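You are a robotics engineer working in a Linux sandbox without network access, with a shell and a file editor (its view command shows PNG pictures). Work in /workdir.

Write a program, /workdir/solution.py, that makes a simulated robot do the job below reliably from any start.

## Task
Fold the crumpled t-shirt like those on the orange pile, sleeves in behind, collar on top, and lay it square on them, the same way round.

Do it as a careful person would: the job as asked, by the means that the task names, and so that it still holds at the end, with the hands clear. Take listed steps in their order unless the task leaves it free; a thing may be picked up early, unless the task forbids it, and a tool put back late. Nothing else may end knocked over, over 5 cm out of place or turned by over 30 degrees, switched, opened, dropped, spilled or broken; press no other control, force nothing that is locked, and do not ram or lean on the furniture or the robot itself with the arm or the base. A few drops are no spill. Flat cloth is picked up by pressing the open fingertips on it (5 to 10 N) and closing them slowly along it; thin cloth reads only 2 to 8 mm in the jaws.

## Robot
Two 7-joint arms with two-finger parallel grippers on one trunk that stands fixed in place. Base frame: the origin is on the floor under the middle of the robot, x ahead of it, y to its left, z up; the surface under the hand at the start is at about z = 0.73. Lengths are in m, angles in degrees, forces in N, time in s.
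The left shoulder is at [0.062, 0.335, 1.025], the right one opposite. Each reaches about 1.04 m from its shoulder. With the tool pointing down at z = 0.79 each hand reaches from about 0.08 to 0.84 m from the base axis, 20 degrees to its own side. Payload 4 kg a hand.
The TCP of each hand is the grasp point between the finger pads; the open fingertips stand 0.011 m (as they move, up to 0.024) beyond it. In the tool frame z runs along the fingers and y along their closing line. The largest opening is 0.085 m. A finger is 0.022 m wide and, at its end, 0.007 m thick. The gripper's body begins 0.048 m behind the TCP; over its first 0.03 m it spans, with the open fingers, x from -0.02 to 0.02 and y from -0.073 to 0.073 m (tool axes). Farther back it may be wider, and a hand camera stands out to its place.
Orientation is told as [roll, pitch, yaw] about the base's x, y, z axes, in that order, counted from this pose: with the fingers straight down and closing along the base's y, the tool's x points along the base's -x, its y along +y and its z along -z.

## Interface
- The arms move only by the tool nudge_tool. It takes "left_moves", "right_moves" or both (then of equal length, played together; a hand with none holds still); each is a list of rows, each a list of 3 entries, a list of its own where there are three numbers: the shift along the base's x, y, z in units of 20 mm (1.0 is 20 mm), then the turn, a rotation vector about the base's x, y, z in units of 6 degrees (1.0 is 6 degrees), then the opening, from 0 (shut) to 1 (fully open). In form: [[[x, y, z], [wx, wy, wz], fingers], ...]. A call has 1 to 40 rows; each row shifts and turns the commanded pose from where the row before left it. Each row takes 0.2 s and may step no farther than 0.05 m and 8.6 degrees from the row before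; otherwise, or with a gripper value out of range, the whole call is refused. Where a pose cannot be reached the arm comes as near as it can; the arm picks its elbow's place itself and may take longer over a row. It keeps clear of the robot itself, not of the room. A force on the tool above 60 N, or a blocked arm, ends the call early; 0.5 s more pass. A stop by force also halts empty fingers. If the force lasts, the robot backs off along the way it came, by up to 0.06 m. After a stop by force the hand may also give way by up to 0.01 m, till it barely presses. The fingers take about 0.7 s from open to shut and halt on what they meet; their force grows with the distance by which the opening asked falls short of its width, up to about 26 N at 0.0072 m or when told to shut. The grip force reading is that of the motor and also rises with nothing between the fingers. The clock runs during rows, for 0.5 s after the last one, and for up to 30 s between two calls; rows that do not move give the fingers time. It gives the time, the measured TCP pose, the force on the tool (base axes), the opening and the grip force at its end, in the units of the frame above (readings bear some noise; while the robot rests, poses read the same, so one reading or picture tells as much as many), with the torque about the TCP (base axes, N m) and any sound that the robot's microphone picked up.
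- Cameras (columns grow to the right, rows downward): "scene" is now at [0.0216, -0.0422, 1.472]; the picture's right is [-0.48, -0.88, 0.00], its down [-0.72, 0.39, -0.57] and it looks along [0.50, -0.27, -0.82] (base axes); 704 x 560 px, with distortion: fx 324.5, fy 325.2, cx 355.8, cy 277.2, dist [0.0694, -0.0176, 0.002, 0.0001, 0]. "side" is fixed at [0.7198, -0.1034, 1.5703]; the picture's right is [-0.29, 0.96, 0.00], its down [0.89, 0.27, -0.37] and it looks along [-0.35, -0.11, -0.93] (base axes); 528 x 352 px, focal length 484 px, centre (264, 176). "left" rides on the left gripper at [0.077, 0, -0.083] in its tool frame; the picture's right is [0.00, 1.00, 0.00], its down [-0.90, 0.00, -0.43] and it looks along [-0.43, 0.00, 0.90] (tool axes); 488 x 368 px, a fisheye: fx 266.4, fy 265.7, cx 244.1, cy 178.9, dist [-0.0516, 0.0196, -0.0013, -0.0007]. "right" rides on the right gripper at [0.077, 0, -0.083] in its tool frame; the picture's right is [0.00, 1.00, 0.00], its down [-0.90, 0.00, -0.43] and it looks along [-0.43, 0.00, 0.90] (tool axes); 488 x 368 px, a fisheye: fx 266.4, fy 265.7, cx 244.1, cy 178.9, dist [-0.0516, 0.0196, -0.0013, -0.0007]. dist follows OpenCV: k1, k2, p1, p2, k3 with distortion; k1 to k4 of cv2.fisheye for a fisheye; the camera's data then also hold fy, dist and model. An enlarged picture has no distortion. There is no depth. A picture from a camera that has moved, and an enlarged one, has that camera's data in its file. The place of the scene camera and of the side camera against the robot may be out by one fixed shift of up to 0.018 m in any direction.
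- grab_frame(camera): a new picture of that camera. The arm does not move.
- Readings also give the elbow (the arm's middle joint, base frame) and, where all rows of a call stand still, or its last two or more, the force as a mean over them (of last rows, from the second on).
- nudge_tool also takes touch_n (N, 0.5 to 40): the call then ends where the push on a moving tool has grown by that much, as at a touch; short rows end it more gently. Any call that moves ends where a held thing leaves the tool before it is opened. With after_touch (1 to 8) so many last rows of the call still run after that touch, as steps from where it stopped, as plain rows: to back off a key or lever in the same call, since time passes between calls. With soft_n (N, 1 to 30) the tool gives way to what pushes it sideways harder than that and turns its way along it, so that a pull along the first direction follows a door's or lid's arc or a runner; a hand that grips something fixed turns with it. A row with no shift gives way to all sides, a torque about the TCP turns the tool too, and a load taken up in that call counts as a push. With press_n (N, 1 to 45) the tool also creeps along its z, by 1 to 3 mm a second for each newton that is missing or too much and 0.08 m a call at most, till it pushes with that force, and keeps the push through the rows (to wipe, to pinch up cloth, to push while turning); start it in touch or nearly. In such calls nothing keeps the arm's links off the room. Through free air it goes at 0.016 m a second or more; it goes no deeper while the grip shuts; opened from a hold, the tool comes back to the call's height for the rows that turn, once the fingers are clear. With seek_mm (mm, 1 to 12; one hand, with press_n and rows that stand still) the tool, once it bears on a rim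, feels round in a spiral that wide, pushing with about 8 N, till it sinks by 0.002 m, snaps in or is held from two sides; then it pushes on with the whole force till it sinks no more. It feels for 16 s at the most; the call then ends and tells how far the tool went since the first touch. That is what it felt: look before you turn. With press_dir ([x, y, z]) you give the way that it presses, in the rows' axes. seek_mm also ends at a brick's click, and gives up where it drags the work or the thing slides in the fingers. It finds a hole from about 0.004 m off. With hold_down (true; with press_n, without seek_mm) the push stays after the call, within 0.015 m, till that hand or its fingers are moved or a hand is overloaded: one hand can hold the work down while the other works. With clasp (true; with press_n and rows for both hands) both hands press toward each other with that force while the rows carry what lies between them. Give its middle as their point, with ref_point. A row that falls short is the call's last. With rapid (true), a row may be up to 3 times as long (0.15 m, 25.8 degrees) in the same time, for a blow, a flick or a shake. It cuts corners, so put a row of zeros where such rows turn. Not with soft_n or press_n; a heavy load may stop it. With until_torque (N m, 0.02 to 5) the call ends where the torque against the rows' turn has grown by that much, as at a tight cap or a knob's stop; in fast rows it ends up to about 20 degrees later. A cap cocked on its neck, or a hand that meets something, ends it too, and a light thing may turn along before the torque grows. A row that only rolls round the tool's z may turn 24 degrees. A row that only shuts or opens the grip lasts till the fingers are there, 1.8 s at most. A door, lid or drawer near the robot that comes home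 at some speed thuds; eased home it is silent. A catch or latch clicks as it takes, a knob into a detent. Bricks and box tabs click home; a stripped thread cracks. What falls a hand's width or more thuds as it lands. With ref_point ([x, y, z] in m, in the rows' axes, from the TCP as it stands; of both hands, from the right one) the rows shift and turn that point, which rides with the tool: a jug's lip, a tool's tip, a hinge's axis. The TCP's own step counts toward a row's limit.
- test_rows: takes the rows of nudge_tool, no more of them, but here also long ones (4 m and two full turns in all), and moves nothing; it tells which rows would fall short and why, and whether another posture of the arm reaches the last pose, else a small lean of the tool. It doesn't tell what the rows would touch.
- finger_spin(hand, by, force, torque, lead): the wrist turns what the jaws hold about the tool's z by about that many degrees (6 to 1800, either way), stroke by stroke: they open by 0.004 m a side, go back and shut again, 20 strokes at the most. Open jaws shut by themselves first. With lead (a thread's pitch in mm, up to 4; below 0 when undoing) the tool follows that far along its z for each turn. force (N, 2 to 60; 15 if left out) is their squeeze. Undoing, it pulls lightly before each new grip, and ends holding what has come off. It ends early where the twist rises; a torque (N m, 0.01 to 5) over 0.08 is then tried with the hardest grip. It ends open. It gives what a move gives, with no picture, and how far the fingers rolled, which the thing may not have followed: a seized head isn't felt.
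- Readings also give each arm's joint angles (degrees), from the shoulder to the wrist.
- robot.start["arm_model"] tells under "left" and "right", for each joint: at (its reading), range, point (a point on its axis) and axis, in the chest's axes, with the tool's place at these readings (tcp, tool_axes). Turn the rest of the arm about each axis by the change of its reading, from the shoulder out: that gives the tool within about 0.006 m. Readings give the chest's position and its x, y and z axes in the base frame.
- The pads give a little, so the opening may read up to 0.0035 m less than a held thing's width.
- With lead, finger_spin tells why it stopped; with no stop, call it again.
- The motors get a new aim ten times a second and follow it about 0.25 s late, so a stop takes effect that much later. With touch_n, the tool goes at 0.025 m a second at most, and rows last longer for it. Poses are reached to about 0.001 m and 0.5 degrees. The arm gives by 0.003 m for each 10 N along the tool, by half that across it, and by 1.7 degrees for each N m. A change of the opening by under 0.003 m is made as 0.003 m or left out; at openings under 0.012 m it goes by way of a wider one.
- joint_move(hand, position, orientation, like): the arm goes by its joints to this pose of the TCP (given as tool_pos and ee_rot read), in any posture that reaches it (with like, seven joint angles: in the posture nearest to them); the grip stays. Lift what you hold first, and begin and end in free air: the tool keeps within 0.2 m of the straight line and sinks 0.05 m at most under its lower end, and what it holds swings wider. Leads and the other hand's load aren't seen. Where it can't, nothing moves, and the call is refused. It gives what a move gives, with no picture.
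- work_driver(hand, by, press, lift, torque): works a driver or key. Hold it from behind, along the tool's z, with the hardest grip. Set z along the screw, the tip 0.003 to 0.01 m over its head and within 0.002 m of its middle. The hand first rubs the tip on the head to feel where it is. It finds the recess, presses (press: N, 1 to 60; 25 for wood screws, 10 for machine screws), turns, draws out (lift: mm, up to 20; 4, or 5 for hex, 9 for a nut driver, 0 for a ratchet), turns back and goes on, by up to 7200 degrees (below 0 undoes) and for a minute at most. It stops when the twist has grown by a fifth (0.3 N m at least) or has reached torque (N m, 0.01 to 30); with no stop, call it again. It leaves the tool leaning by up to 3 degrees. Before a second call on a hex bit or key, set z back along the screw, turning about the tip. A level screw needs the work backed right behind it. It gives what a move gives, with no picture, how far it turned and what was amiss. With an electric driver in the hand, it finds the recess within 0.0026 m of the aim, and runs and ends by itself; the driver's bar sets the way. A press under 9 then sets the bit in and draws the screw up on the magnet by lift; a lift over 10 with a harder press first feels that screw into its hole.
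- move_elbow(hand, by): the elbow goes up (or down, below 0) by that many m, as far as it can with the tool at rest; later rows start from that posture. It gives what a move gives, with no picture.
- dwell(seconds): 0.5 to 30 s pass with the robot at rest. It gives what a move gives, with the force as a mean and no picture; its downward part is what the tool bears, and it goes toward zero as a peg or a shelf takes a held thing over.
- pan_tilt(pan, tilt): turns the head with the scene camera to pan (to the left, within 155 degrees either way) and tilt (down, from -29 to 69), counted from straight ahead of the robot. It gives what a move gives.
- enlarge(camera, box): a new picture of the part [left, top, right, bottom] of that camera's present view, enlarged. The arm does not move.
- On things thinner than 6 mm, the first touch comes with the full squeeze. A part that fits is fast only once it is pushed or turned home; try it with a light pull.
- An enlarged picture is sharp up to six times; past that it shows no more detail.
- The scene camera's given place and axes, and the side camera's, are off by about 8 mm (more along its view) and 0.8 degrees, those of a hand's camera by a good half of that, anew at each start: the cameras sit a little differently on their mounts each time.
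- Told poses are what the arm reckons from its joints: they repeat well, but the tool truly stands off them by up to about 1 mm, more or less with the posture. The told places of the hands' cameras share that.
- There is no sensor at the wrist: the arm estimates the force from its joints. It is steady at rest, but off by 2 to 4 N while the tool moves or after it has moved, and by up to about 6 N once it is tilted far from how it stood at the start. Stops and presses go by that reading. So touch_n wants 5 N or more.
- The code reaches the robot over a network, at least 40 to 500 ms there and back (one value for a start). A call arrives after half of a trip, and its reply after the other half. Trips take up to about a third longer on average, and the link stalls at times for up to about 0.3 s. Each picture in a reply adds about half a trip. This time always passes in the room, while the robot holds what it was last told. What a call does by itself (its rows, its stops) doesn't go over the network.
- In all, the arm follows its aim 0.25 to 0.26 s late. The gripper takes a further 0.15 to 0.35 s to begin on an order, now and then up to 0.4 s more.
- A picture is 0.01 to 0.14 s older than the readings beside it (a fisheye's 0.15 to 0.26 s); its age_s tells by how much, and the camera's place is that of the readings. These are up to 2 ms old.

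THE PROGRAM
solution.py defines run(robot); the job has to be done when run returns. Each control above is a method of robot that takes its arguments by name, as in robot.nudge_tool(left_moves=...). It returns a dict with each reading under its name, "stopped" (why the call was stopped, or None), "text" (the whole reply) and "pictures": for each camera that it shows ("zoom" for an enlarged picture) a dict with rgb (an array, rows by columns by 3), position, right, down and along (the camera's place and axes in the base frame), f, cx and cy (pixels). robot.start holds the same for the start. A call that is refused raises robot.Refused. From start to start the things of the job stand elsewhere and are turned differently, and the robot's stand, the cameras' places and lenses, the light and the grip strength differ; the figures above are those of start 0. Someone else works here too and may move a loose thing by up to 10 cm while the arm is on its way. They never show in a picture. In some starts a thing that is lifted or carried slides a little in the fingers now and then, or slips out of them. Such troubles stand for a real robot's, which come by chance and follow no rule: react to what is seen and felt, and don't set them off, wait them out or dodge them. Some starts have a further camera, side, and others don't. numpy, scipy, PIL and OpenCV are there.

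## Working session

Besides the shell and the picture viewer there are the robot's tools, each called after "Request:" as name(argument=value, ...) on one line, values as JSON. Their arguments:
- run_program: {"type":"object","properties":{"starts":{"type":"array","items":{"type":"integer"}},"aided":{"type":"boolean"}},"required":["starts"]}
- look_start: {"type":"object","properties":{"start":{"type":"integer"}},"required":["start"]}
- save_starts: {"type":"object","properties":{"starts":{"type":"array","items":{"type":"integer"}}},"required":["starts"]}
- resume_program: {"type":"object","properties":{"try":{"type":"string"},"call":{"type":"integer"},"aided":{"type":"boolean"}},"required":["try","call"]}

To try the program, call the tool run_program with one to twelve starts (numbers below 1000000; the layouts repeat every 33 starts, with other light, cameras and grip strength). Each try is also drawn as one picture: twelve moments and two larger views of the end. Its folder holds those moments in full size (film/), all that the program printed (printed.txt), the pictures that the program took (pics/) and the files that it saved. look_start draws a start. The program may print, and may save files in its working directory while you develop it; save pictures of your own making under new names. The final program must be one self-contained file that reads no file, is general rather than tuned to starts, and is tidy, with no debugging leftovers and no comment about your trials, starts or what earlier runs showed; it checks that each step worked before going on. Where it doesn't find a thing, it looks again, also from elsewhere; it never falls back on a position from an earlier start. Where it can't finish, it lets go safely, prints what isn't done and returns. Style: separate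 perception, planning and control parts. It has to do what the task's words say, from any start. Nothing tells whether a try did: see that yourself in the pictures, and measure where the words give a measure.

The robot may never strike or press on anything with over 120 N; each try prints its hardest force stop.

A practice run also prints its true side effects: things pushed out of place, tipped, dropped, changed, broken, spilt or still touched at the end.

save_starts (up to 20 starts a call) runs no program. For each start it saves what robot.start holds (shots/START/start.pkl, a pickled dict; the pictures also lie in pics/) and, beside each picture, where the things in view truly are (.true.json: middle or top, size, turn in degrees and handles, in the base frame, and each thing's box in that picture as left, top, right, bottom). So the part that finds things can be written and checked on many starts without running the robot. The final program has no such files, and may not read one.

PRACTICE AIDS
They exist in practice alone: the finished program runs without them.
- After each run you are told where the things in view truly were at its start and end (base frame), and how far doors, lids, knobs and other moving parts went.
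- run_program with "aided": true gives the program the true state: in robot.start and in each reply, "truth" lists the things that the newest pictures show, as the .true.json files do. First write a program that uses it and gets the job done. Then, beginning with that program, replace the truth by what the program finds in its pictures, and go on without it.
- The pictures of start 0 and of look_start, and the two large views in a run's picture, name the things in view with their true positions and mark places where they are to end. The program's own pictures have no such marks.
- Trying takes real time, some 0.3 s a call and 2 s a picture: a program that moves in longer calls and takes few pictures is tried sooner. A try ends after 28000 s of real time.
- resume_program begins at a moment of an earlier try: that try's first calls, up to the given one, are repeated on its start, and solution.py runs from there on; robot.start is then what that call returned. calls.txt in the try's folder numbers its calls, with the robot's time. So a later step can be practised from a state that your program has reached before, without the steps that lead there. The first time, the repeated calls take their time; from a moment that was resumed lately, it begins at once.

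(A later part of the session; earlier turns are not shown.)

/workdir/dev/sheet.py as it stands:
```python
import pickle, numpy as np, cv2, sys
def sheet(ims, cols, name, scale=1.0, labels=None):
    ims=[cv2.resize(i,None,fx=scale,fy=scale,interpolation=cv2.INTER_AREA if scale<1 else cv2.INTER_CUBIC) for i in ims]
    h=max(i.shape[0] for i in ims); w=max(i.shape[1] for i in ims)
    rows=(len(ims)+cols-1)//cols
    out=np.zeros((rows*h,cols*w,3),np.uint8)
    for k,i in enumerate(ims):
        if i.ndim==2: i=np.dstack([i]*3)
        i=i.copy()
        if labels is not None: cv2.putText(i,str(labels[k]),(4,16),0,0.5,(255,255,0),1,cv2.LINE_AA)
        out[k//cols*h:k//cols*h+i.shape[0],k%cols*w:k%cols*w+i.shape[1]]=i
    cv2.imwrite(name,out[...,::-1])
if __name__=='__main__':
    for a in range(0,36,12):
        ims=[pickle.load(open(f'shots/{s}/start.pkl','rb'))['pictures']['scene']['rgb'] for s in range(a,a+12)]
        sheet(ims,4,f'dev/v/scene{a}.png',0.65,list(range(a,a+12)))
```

Request:
run_program(starts=[255,231,250,254,238,245,243,251])

```text
start 255: the program ran to its end; ended at 660 s after 273 calls; force stops 0; side effects: none; picture: runs/044_start255/film.png
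truly, at the start (base frame, m): crumpled t-shirt middle [0.523, -0.087, 0.75], its own corners (two of the hem, then the upper outer ends) [[0.571, -0.191, 0.732], [0.483, -0.107, 0.731], [0.531, -0.021, 0.731], [0.601, -0.105, 0.737]], the middle of its top edge [0.539, -0.131, 0.742], 26% lying open; folded orange t-shirt middle [0.56, -0.336, 0.78], turned -90.0 degrees; folded orange t-shirt middle [0.565, -0.332, 0.76], turned -89.0 degrees; folded orange t-shirt middle [0.558, -0.34, 0.74], turned -91.0 degrees; red peg middle [0.47, 0.387, 0.774], turned -90.0 degrees
truly, at the end (base frame, m): crumpled t-shirt middle [0.542, -0.334, 0.804], its own corners (two of the hem, then the upper outer ends) [[0.627, -0.297, 0.797], [0.625, -0.376, 0.795], [0.563, -0.301, 0.807], [0.551, -0.351, 0.801]], the middle of its top edge [0.625, -0.334, 0.794], 27% lying open; red peg middle [0.47, 0.387, 0.774], turned -90.0 degrees; red peg middle [0.51, 0.387, 0.774], turned -90.0 degrees; folded orange t-shirt middle [0.56, -0.336, 0.78], turned -90.0 degrees; red peg middle [0.55, 0.387, 0.774], turned -90.0 degrees; folded orange t-shirt middle [0.565, -0.332, 0.76], turned -89.0 degrees; folded orange t-shirt middle [0.558, -0.34, 0.74], turned -91.0 degrees; red peg middle [0.59, 0.387, 0.774], turned -90.0 degrees; red peg middle [0.63, 0.387, 0.774], turned -90.0 degrees; red peg middle [0.67, 0.387, 0.774], turned -90.0 degrees
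   cal z 0.787 along -1 mis 0.2
diagonal o5 t=68 
shoulders o9 t=121 
hem o10 t=156 
side o11 t=172 
side o12 t=195 
hem o13 t=224 0 [348 145] b6
round o14 t=250 0 [171 149] b5
stack o15 t=271 -180 [170 150] b2
laid o17 off [ 1 -7] -1 mis 10 over 10 cr -4
laid o18 off [1 0] 2 mis 7 over 13 cr -3
final o18 True pile [167 158]
Trying again, as the shirt does not lie neatly on the pile.
diagonal o22 t=346 
diagonal o26 t=398 
shoulders o30 t=453 
hem o31 t=494 
side o32 t=511 
side o33 t=536 
hem o34 t=565 -0 [347 148] b4
round o35 t=594 -2 [177 149] b6
stack o36 t=613 -179 [179 151] b4
laid o38 off [-1 -1] -2 mis 6 over 13 cr 14
final o38 True pile [166 158]
The shirt lies folded on the pile.

start 231: the program ran to its end; ended at 653 s after 281 calls; force stops 0; side effects: none; picture: runs/044_start231/film.png
truly, at the start (base frame, m): crumpled t-shirt middle [0.604, -0.153, 0.75], its own corners (two of the hem, then the upper outer ends) [[0.652, -0.257, 0.732], [0.564, -0.174, 0.731], [0.611, -0.087, 0.731], [0.682, -0.17, 0.737]], the middle of its top edge [0.62, -0.197, 0.742], 27% lying open; folded orange t-shirt middle [0.61, -0.436, 0.78], turned -90.0 degrees; folded orange t-shirt middle [0.615, -0.432, 0.76], turned -89.0 degrees; folded orange t-shirt middle [0.608, -0.44, 0.74], turned -91.0 degrees; red peg middle [0.56, 0.287, 0.774], turned -90.0 degrees; red peg middle [0.52, 0.287, 0.774], turned -90.0 degrees; red peg middle [0.6, 0.287, 0.774], turned -90.0 degrees; red peg middle [0.64, 0.287, 0.774], turned -90.0 degrees; red peg middle [0.68, 0.287, 0.774], turned -90.0 degrees; red peg middle [0.72, 0.287, 0.774], turned -90.0 degrees
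truly, at the end (base frame, m): crumpled t-shirt middle [0.595, -0.435, 0.803], its own corners (two of the hem, then the upper outer ends) [[0.682, -0.408, 0.799], [0.673, -0.495, 0.793], [0.614, -0.406, 0.801], [0.6, -0.453, 0.799]], the middle of its top edge [0.678, -0.42, 0.798], 27% lying open; red peg middle [0.52, 0.287, 0.774], turned -90.0 degrees; red peg middle [0.56, 0.287, 0.774], turned -90.0 degrees; red peg middle [0.6, 0.287, 0.774], turned -90.0 degrees; folded orange t-shirt middle [0.61, -0.436, 0.78], turned -90.0 degrees; folded orange t-shirt middle [0.615, -0.432, 0.76], turned -89.0 degrees; folded orange t-shirt middle [0.608, -0.44, 0.74], turned -91.0 degrees; red peg middle [0.64, 0.287, 0.774], turned -90.0 degrees
   cal z 0.788 along 8 mis 0.4
diagonal o5 t=68 
shoulders o9 t=114 
hem o10 t=150 
side o11 t=166 
side o12 t=192 
hem o13 t=220 1 [352 143] b5
round o14 t=246 -0 [181 147] b3
stack o15 t=267 -179 [175 148] b2
laid o17 off [-5 -1] -2 mis 9 over 11 cr 12
laid o18 off [ 2 -1] 1 mis 3 over 10 cr 10
final o18 True pile [166 157]
Trying again, as the shirt does not lie neatly on the pile.
diagonal o22 t=335 
diagonal o26 t=388 
shoulders o30 t=444 
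hem o31 t=480 
side o32 t=496 
side o33 t=520 
hem o34 t=548 4 [356 147] b6
round o35 t=574 6 [175 148] b6
stack o36 t=594 -180 [174 149] b3
laid o38 off [-8  8] 2 mis 15 over 15 cr 9
laid o39 off [-3  5] -2 mis 9 over 11 cr 7
final o39 True pile [166 157]
The shirt lies folded on the pile.

start 250: the program ran to its end; ended at 678 s after 407 calls; force stops 0; side effects: none; picture: runs/044_start250/film.png
truly, at the start (base frame, m): crumpled t-shirt middle [0.591, -0.086, 0.75], its own corners (two of the hem, then the upper outer ends) [[0.665, -0.173, 0.732], [0.557, -0.116, 0.731], [0.58, -0.02, 0.731], [0.67, -0.081, 0.737]], the middle of its top edge [0.618, -0.124, 0.742], 27% lying open; folded orange t-shirt middle [0.61, -0.336, 0.78], turned -90.0 degrees; folded orange t-shirt middle [0.615, -0.332, 0.76], turned -89.0 degrees; folded orange t-shirt middle [0.608, -0.34, 0.74], turned -91.0 degrees; red peg middle [0.52, 0.387, 0.774], turned -90.0 degrees; red peg middle [0.56, 0.387, 0.774], turned -90.0 degrees; red peg middle [0.6, 0.387, 0.774], turned -90.0 degrees
truly, at the end (base frame, m): crumpled t-shirt middle [0.593, -0.338, 0.804], its own corners (two of the hem, then the upper outer ends) [[0.683, -0.314, 0.796], [0.678, -0.38, 0.799], [0.604, -0.301, 0.799], [0.596, -0.338, 0.8]], the middle of its top edge [0.678, -0.351, 0.802], 26% lying open; folded orange t-shirt middle [0.61, -0.336, 0.78], turned -90.0 degrees; folded orange t-shirt middle [0.615, -0.332, 0.76], turned -89.0 degrees; folded orange t-shirt middle [0.608, -0.34, 0.74], turned -91.0 degrees; red peg middle [0.52, 0.387, 0.774], turned -90.0 degrees; red peg middle [0.56, 0.387, 0.774], turned -90.0 degrees; red peg middle [0.6, 0.387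, 0.774], turned -90.0 degrees; red peg middle [0.64, 0.387, 0.774], turned -90.0 degrees; red peg middle [0.68, 0.387, 0.774], turned -90.0 degrees
lse 543.9 stopped (right hand): the arm was blocked; the commanded pose is now the measured one
Trying again, as the shirt is not in sight as a whole.
   swing right False 548.8 stopped (right hand): the arm was blocked; the commanded pose is now the measured one
Trying again, as the shirt is not in sight as a whole.
   swing right False 560.5 stopped (right hand): the arm was blocked; the commanded pose is now the measured one
Trying again, as the shirt is not in sight as a whole.
   swing right False 572.1 stopped (right hand): the arm was blocked; the commanded pose is now the measured one
   swing right False 580.3 stopped (right hand): the arm was blocked; the commanded pose is now the measured one
Trying again, as the shirt is not in sight as a whole.
   swing right False 584.5 stopped (right hand): the arm was blocked; the commanded pose is now the measured one
   swing right False 592.9 stopped (right hand): the arm was blocked; the commanded pose is now the measured one
   STOP 594.1 stopped in row 1 (right hand): the arm was blocked; the commanded pose is now the measured one
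Trying again, as the shirt is not in sight as a whole.
   swing right False 597.3 stopped (right hand): the arm was blocked; the commanded pose is now the measured one
Trying again, as the shirt is not in sight as a whole.
   swing right False 609.0 stopped (right hand): the arm was blocked; the commanded pose is now the measured one
Trying again, as the shirt is not in sight as a whole.
   swing right False 620.6 stopped (right hand): the arm was blocked; the commanded pose is now the measured one
Trying again, as the shirt is not in sight as a whole.
   swing right False 632.1 stopped (right hand): the arm was blocked; the commanded pose is now the measured one
Trying again, as the shirt is not in sight as a whole.
   swing right False 643.6 stopped (right hand): the arm was blocked; the commanded pose is now the measured one
Trying again, as the shirt is not in sight as a whole.
   swing right False 655.0 stopped (right hand): the arm was blocked; the commanded pose is now the measured one
Trying again, as the shirt is not in sight as a whole.
   swing right False 666.6 stopped (right hand): the arm was blocked; the commanded pose is now the measured one
Trying again, as the shirt is not in sight as a whole.
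   swing right False 678.1 stopped (right hand): the arm was blocked; the commanded pose is now the measured one
Not done: the shirt does not lie folded on the pile.

start 254: the program ran to its end; ended at 690 s after 295 calls; force stops 0; side effects: none; picture: runs/044_start254/film.png
truly, at the start (base frame, m): crumpled t-shirt middle [0.5, -0.212, 0.75], its own corners (two of the hem, then the upper outer ends) [[0.573, -0.301, 0.732], [0.466, -0.242, 0.731], [0.491, -0.146, 0.731], [0.579, -0.21, 0.737]], the middle of its top edge [0.527, -0.251, 0.742], 26% lying open; folded orange t-shirt middle [0.56, -0.486, 0.78], turned -90.0 degrees; folded orange t-shirt middle [0.566, -0.481, 0.76], turned -89.0 degrees; folded orange t-shirt middle [0.558, -0.49, 0.74], turned -91.0 degrees; red peg middle [0.47, 0.237, 0.774], turned -90.0 degrees; red peg middle [0.51, 0.237, 0.774], turned -90.0 degrees; red peg middle [0.55, 0.237, 0.774], turned -90.0 degrees; red peg middle [0.59, 0.237, 0.774], turned -90.0 degrees
truly, at the end (base frame, m): crumpled t-shirt middle [0.538, -0.483, 0.803], its own corners (two of the hem, then the upper outer ends) [[0.632, -0.442, 0.797], [0.627, -0.53, 0.797], [0.529, -0.466, 0.794], [0.537, -0.5, 0.8]], the middle of its top edge [0.625, -0.488, 0.801], 26% lying open; red peg middle [0.47, 0.237, 0.774], turned -90.0 degrees; red peg middle [0.51, 0.237, 0.774], turned -90.0 degrees; red peg middle [0.55, 0.237, 0.774], turned -90.0 degrees; folded orange t-shirt middle [0.56, -0.486, 0.78], turned -90.0 degrees; folded orange t-shirt middle [0.566, -0.481, 0.76], turned -89.0 degrees; folded orange t-shirt middle [0.558, -0.49, 0.74], turned -91.0 degrees; red peg middle [0.59, 0.237, 0.774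], turned -90.0 degrees; red peg middle [0.63, 0.237, 0.774], turned -90.0 degrees
   cal z 0.785 along 1 mis 0.2
diagonal o7 t=70 
shoulders o11 t=125 
hem o12 t=161 
side o13 t=177 
side o14 t=206 
hem o15 t=233 2 [353 147] b6
round o16 t=261 3 [174 151] b5
stack o17 t=281 -180 [180 152] b3
laid o19 off [-13  -4] -1 mis 16 over 14 cr 9
laid o20 off [-9 -4] 2 mis 13 over 13 cr 9
laid o21 off [-9 -3] 2 mis 13 over 12 cr 9
final o21 True pile [167 160]
Trying again, as the shirt does not lie neatly on the pile.
diagonal o25 t=370 
diagonal o29 t=421 
shoulders o33 t=474 
hem o34 t=514 
side o35 t=531 
side o36 t=564 
hem o37 t=587 2 [352 148] b4
round o38 t=611 0 [178 147] b2
stack o39 t=630 -177 [178 149] b3
laid o41 off [-12  -5] -5 mis 23 over 21 cr 10
laid o42 off [-6 -2] -3 mis 13 over 16 cr 7
final o42 True pile [168 160]
The shirt lies folded on the pile.

start 238: the program ran to its end; ended at 692 s after 299 calls; force stops 0; side effects: none; picture: runs/044_start238/film.png
truly, at the start (base frame, m): crumpled t-shirt middle [0.587, -0.076, 0.75], its own corners (two of the hem, then the upper outer ends) [[0.683, -0.138, 0.732], [0.563, -0.114, 0.731], [0.559, -0.015, 0.731], [0.662, -0.049, 0.737]], the middle of its top edge [0.624, -0.104, 0.742], 27% lying open; red peg middle [0.57, 0.387, 0.774], turned -90.0 degrees; red peg middle [0.61, 0.387, 0.774], turned -90.0 degrees; red peg middle [0.65, 0.387, 0.774], turned -90.0 degrees; folded orange t-shirt middle [0.66, -0.336, 0.78], turned -90.0 degrees; red peg middle [0.69, 0.387, 0.774], turned -90.0 degrees; folded orange t-shirt middle [0.665, -0.332, 0.76], turned -89.0 degrees; folded orange t-shirt middle [0.658, -0.34, 0.74], turned -91.0 degrees; red peg middle [0.73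, 0.387, 0.774], turned -90.0 degrees; red peg middle [0.77, 0.387, 0.774], turned -90.0 degrees
truly, at the end (base frame, m): crumpled t-shirt middle [0.65, -0.333, 0.802], its own corners (two of the hem, then the upper outer ends) [[0.739, -0.275, 0.801], [0.73, -0.385, 0.799], [0.661, -0.324, 0.795], [0.665, -0.337, 0.803]], the middle of its top edge [0.733, -0.334, 0.793], 28% lying open; red peg middle [0.57, 0.387, 0.774], turned -90.0 degrees; red peg middle [0.61, 0.387, 0.774], turned -90.0 degrees; red peg middle [0.65, 0.387, 0.774], turned -90.0 degrees; folded orange t-shirt middle [0.66, -0.336, 0.78], turned -90.0 degrees; folded orange t-shirt middle [0.665, -0.332, 0.76], turned -89.0 degrees; folded orange t-shirt middle [0.658, -0.34, 0.74], turned -91.0 degrees
   cal z 0.787 along 1 mis 0.2
diagonal o6 t=67 
shoulders o10 t=120 
hem o11 t=155 
side o12 t=170 
side o13 t=198 
hem o14 t=226 2 [351 143] b5
round o15 t=253 1 [178 145] b3
stack o16 t=273 -181 [173 147] b4
laid o18 off [ 10 -18] -10 mis 44 over 27 cr 14
laid o19 off [ 0 -3] -7 mis 18 over 25 cr 28
laid o20 off [10 -3] -2 mis 15 over 25 cr 10
final o20 False pile [166 158]
Trying again, as the shirt does not lie neatly on the pile.
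diagonal o24 t=346 
diagonal o28 t=394 
shoulders o32 t=447 
shoulders o33 t=478 
hem o34 t=509 
side o35 t=525 
side o36 t=547 
hem o37 t=583 3 [355 147] b6
round o38 t=613 2 [178 150] b2
stack o39 t=633 -182 [177 150] b1
laid o41 off [-2 -8] -4 mis 16 over 14 cr 9
laid o42 off [2 0] -2 mis 6 over 10 cr -0
final o42 True pile [166 158]
The shirt lies folded on the pile.

start 245: the program ran to its end; ended at 370 s after 132 calls; force stops 0; side effects: none; picture: runs/044_start245/film.png
truly, at the start (base frame, m): crumpled t-shirt middle [0.634, -0.18, 0.75], its own corners (two of the hem, then the upper outer ends) [[0.714, -0.262, 0.732], [0.603, -0.213, 0.731], [0.619, -0.115, 0.731], [0.713, -0.17, 0.737]], the middle of its top edge [0.664, -0.216, 0.742], 26% lying open; folded orange t-shirt middle [0.71, -0.436, 0.78], turned -90.0 degrees; folded orange t-shirt middle [0.715, -0.432, 0.76], turned -89.0 degrees; red peg middle [0.62, 0.287, 0.774], turned -90.0 degrees; folded orange t-shirt middle [0.708, -0.44, 0.74], turned -91.0 degrees; red peg middle [0.66, 0.287, 0.774], turned -90.0 degrees; red peg middle [0.7, 0.287, 0.774], turned -90.0 degrees; red peg middle [0.74, 0.287, 0.774], turned -90.0 degrees
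truly, at the end (base frame, m): crumpled t-shirt middle [0.696, -0.434, 0.803], its own corners (two of the hem, then the upper outer ends) [[0.784, -0.4, 0.797], [0.784, -0.488, 0.802], [0.72, -0.437, 0.795], [0.697, -0.413, 0.805]], the middle of its top edge [0.779, -0.431, 0.799], 27% lying open; red peg middle [0.62, 0.287, 0.774], turned -90.0 degrees; red peg middle [0.66, 0.287, 0.774], turned -90.0 degrees
   cal z 0.785 along -4 mis 0.2
diagonal o5 t=69 
shoulders o9 t=134 
hem o10 t=171 
side o11 t=188 
side o12 t=229 
hem o13 t=259 3 [355 139] b6
round o14 t=296 4 [177 145] b4
stack o15 t=317 -180 [174 142] b3
laid o17 off [-3 -3] -0 mis 5 over 8 cr 9
final o17 True pile [167 158]
The shirt lies folded on the pile.

start 243: the program ran to its end; ended at 388 s after 139 calls; force stops 0; side effects: none; picture: runs/044_start243/film.png
truly, at the start (base frame, m): crumpled t-shirt middle [0.604, -0.152, 0.75], its own corners (two of the hem, then the upper outer ends) [[0.631, -0.264, 0.732], [0.561, -0.164, 0.731], [0.625, -0.089, 0.731], [0.677, -0.185, 0.737]], the middle of its top edge [0.611, -0.199, 0.742], 26% lying open; folded orange t-shirt middle [0.66, -0.436, 0.78], turned -90.0 degrees; folded orange t-shirt middle [0.666, -0.431, 0.76], turned -89.0 degrees; folded orange t-shirt middle [0.658, -0.44, 0.74], turned -91.0 degrees; red peg middle [0.57, 0.287, 0.774], turned -90.0 degrees; red peg middle [0.61, 0.287, 0.774], turned -90.0 degrees; red peg middle [0.65, 0.287, 0.774], turned -90.0 degrees; red peg middle [0.69, 0.287, 0.774], turned -90.0 degrees; red peg middle [0.73, 0.287, 0.774], turned -90.0 degrees; red peg middle [0.77, 0.287, 0.774], turned -90.0 degrees
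truly, at the end (base frame, m): crumpled t-shirt middle [0.644, -0.434, 0.803], its own corners (two of the hem, then the upper outer ends) [[0.743, -0.389, 0.802], [0.734, -0.491, 0.798], [0.656, -0.395, 0.799], [0.662, -0.426, 0.8]], the middle of its top edge [0.725, -0.432, 0.804], 27% lying open; red peg middle [0.57, 0.287, 0.774], turned -90.0 degrees; red peg middle [0.61, 0.287, 0.774], turned -90.0 degrees; red peg middle [0.65, 0.287, 0.774], turned -90.0 degrees; folded orange t-shirt middle [0.66, -0.436, 0.78], turned -90.0 degrees; folded orange t-shirt middle [0.666, -0.431, 0.76], turned -89.0 degrees; folded orange t-shirt middle [0.658, -0.44, 0.74], turned -91.0 degrees
   cal z 0.787 along 6 mis 0.4
diagonal o5 t=80 
shoulders o9 t=141 
hem o10 t=176 
side o11 t=197 
side o12 t=230 
hem o13 t=261 2 [356 145] b5
round o14 t=296 1 [186 149] b3
stack o15 t=318 -179 [183 149] b3
laid o17 off [-12  -1] 1 mis 13 over 13 cr 13
laid o18 off [-5  1] 1 mis 7 over 9 cr 12
final o18 True pile [166 158]
The shirt lies folded on the pile.

start 251: the program ran to its end; ended at 413 s after 180 calls; force stops 0; side effects: none; picture: runs/044_start251/film.png
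truly, at the start (base frame, m): crumpled t-shirt middle [0.639, -0.128, 0.75], its own corners (two of the hem, then the upper outer ends) [[0.687, -0.232, 0.732], [0.599, -0.148, 0.731], [0.646, -0.062, 0.731], [0.717, -0.145, 0.737]], the middle of its top edge [0.655, -0.172, 0.742], 26% lying open; folded orange t-shirt middle [0.71, -0.386, 0.78], turned -90.0 degrees; red peg middle [0.62, 0.337, 0.774], turned -90.0 degrees; folded orange t-shirt middle [0.716, -0.381, 0.76], turned -89.0 degrees; red peg middle [0.66, 0.337, 0.774], turned -90.0 degrees; folded orange t-shirt middle [0.708, -0.39, 0.74], turned -91.0 degrees; red peg middle [0.7, 0.337, 0.774], turned -90.0 degrees; red peg middle [0.74, 0.337, 0.774], turned -90.0 degrees; red peg middle [0.78, 0.337, 0.774], turned -90.0 degrees; red peg middle [0.82, 0.337, 0.774], turned -90.0 degrees
truly, at the end (base frame, m): crumpled t-shirt middle [0.695, -0.384, 0.803], its own corners (two of the hem, then the upper outer ends) [[0.785, -0.363, 0.797], [0.781, -0.422, 0.796], [0.704, -0.371, 0.8], [0.695, -0.404, 0.802]], the middle of its top edge [0.778, -0.376, 0.799], 26% lying open; red peg middle [0.62, 0.337, 0.774], turned -90.0 degrees; red peg middle [0.66, 0.337, 0.774], turned -90.0 degrees
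   cal z 0.785 along -13 mis 0.2
diagonal o5 t=64 
shoulders o9 t=118 
diagonal o10 t=150 
shoulders o14 t=204 
hem o15 t=235 
side o16 t=252 
side o17 t=276 
hem o18 t=302 4 [351 145] b6
round o19 t=327 4 [174 147] b3
stack o20 t=346 -181 [174 147] b2
laid o22 off [-16   3] 5 mis 26 over 19 cr 20
laid o23 off [-10  -1] 6 mis 20 over 16 cr -4
laid o24 off [1 0] 1 mis 4 over 4 cr 3
final o24 True pile [167 158]
The shirt lies folded on the pile.
```

```bash
cd /workdir; python3 dev/fin.py 044 320 6 final; ls runs | tail -12; wc -l dev/src/*.py
```

```text
231 final far -6 near 3 left 8 right -0
231 final far -10 near 6 left 2 right 7
238 final far 10 near -5 left 24 right 8
238 final far -2 near 4 left 7 right 7
243 final far -3 near 2 left 1 right 6
245 final far -3 near 1 left -1 right 3
250 final far -3 near 3 left -4 right 5
251 final far -6 near -3 left -0 right -2
254 final far -3 near 7 left 2 right 6
254 final far -9 near 11 left 4 right 1
255 final far -1 near -0 left 12 right -3
255 final far -9 near 7 left 5 right 1
043_start209
043_start222
043_start224
043_start226
044_start231
044_start238
044_start243
044_start245
044_start250
044_start251
044_start254
044_start255
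   74 dev/src/a_head.py
  127 dev/src/b_view.py
  206 dev/src/c_find.py
  116 dev/src/c_fit.py
  231 dev/src/d_plan.py
  248 dev/src/e_control.py
  355 dev/src/f_job.py
 1357 total
```

```bash
cd /workdir; cat runs/044_start250/printed.txt | cut -c1-220 | tail -70
```

```text
   cal z 0.787 along -3 mis 0.1
diagonal o6 t=77 
   missed
shoulders o13 t=159 
hem o14 t=196 
side o15 t=214 
side o16 t=245 
hem o17 t=280 -1 [351 140] b6
round o18 t=314 -2 [178 145] b3
stack o19 t=335 -174 [183 147] b2
laid o21 off [ -9 -16] -8 mis 37 over 14 cr 38
laid o22 off [-4 -9] -5 mis 21 over 13 cr 3
laid o23 off [-2 -8] -2 mis 12 over 10 cr 9
final o23 True pile [166 156]
Trying again, as the shirt does not lie neatly on the pile.
   swing right False 418.2 stopped (right hand): the arm was blocked; the commanded pose is now the measured one
   STOP 419.2 stopped in row 2 (right hand): the arm was blocked; the commanded pose is now the measured one
   STOP 424.0 stopped in row 7 (right hand): the arm was blocked; the commanded pose is now the measured one
Trying again, as the right hand cannot get to [ 0.66 -0.41  0.97].
   swing right False 426.4 stopped (right hand): the arm was blocked; the commanded pose is now the measured one
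Trying again, as the shirt is not in sight as a whole.
   swing right False 438.9 stopped (right hand): the arm was blocked; the commanded pose is now the measured one
Trying again, as the shirt is not in sight as a whole.
   swing right False 450.6 stopped (right hand): the arm was blocked; the commanded pose is now the measured one
Trying again, as the shirt is not in sight as a whole.
   swing right False 462.3 stopped (right hand): the arm was blocked; the commanded pose is now the measured one
Trying again, as the shirt is not in sight as a whole.
   swing right False 474.1 stopped (right hand): the arm was blocked; the commanded pose is now the measured one
Trying again, as the shirt is not in sight as a whole.
   swing right False 485.7 stopped (right hand): the arm was blocked; the commanded pose is now the measured one
   swing right False 494.0 stopped (right hand): the arm was blocked; the commanded pose is now the measured one
Trying again, as the shirt is not in sight as a whole.
   swing right False 498.3 stopped (right hand): the arm was blocked (forearm on something outside); the commanded po
   swing right False 506.5 stopped (right hand): the arm was blocked; the commanded pose is now the measured one
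Trying again, as the shirt is not in sight as a whole.
   swing right False 510.7 stopped (right hand): the arm was blocked; the commanded pose is now the measured one
Trying again, as the shirt is not in sight as a whole.
   swing right False 522.2 stopped (right hand): the arm was blocked; the commanded pose is now the measured one
   swing right False 530.5 stopped (right hand): the arm was blocked; the commanded pose is now the measured one
Trying again, as the shirt is not in sight as a whole.
   swing right False 535.5 stopped (right hand): the arm was blocked; the commanded pose is now the measured one
   swing right False 543.9 stopped (right hand): the arm was blocked; the commanded pose is now the measured one
Trying again, as the shirt is not in sight as a whole.
   swing right False 548.8 stopped (right hand): the arm was blocked; the commanded pose is now the measured one
Trying again, as the shirt is not in sight as a whole.
   swing right False 560.5 stopped (right hand): the arm was blocked; the commanded pose is now the measured one
Trying again, as the shirt is not in sight as a whole.
   swing right False 572.1 stopped (right hand): the arm was blocked; the commanded pose is now the measured one
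   swing right False 580.3 stopped (right hand): the arm was blocked; the commanded pose is now the measured one
Trying again, as the shirt is not in sight as a whole.
   swing right False 584.5 stopped (right hand): the arm was blocked; the commanded pose is now the measured one
   swing right False 592.9 stopped (right hand): the arm was blocked; the commanded pose is now the measured one
   STOP 594.1 stopped in row 1 (right hand): the arm was blocked; the commanded pose is now the measured one
Trying again, as the shirt is not in sight as a whole.
   swing right False 597.3 stopped (right hand): the arm was blocked; the commanded pose is now the measured one
Trying again, as the shirt is not in sight as a whole.
   swing right False 609.0 stopped (right hand): the arm was blocked; the commanded pose is now the measured one
Trying again, as the shirt is not in sight as a whole.
   swing right False 620.6 stopped (right hand): the arm was blocked; the commanded pose is now the measured one
Trying again, as the shirt is not in sight as a whole.
   swing right False 632.1 stopped (right hand): the arm was blocked; the commanded pose is now the measured one
Trying again, as the shirt is not in sight as a whole.
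   swing right False 643.6 stopped (right hand): the arm was blocked; the commanded pose is now the measured one
Trying again, as the shirt is not in sight as a whole.
   swing right False 655.0 stopped (right hand): the arm was blocked; the commanded pose is now the measured one
Trying again, as the shirt is not in sight as a whole.
   swing right False 666.6 stopped (right hand): the arm was blocked; the commanded pose is now the measured one
Trying again, as the shirt is not in sight as a whole.
   swing right False 678.1 stopped (right hand): the arm was blocked; the commanded pose is now the measured one
Not done: the shirt does not lie folded on the pile.
```

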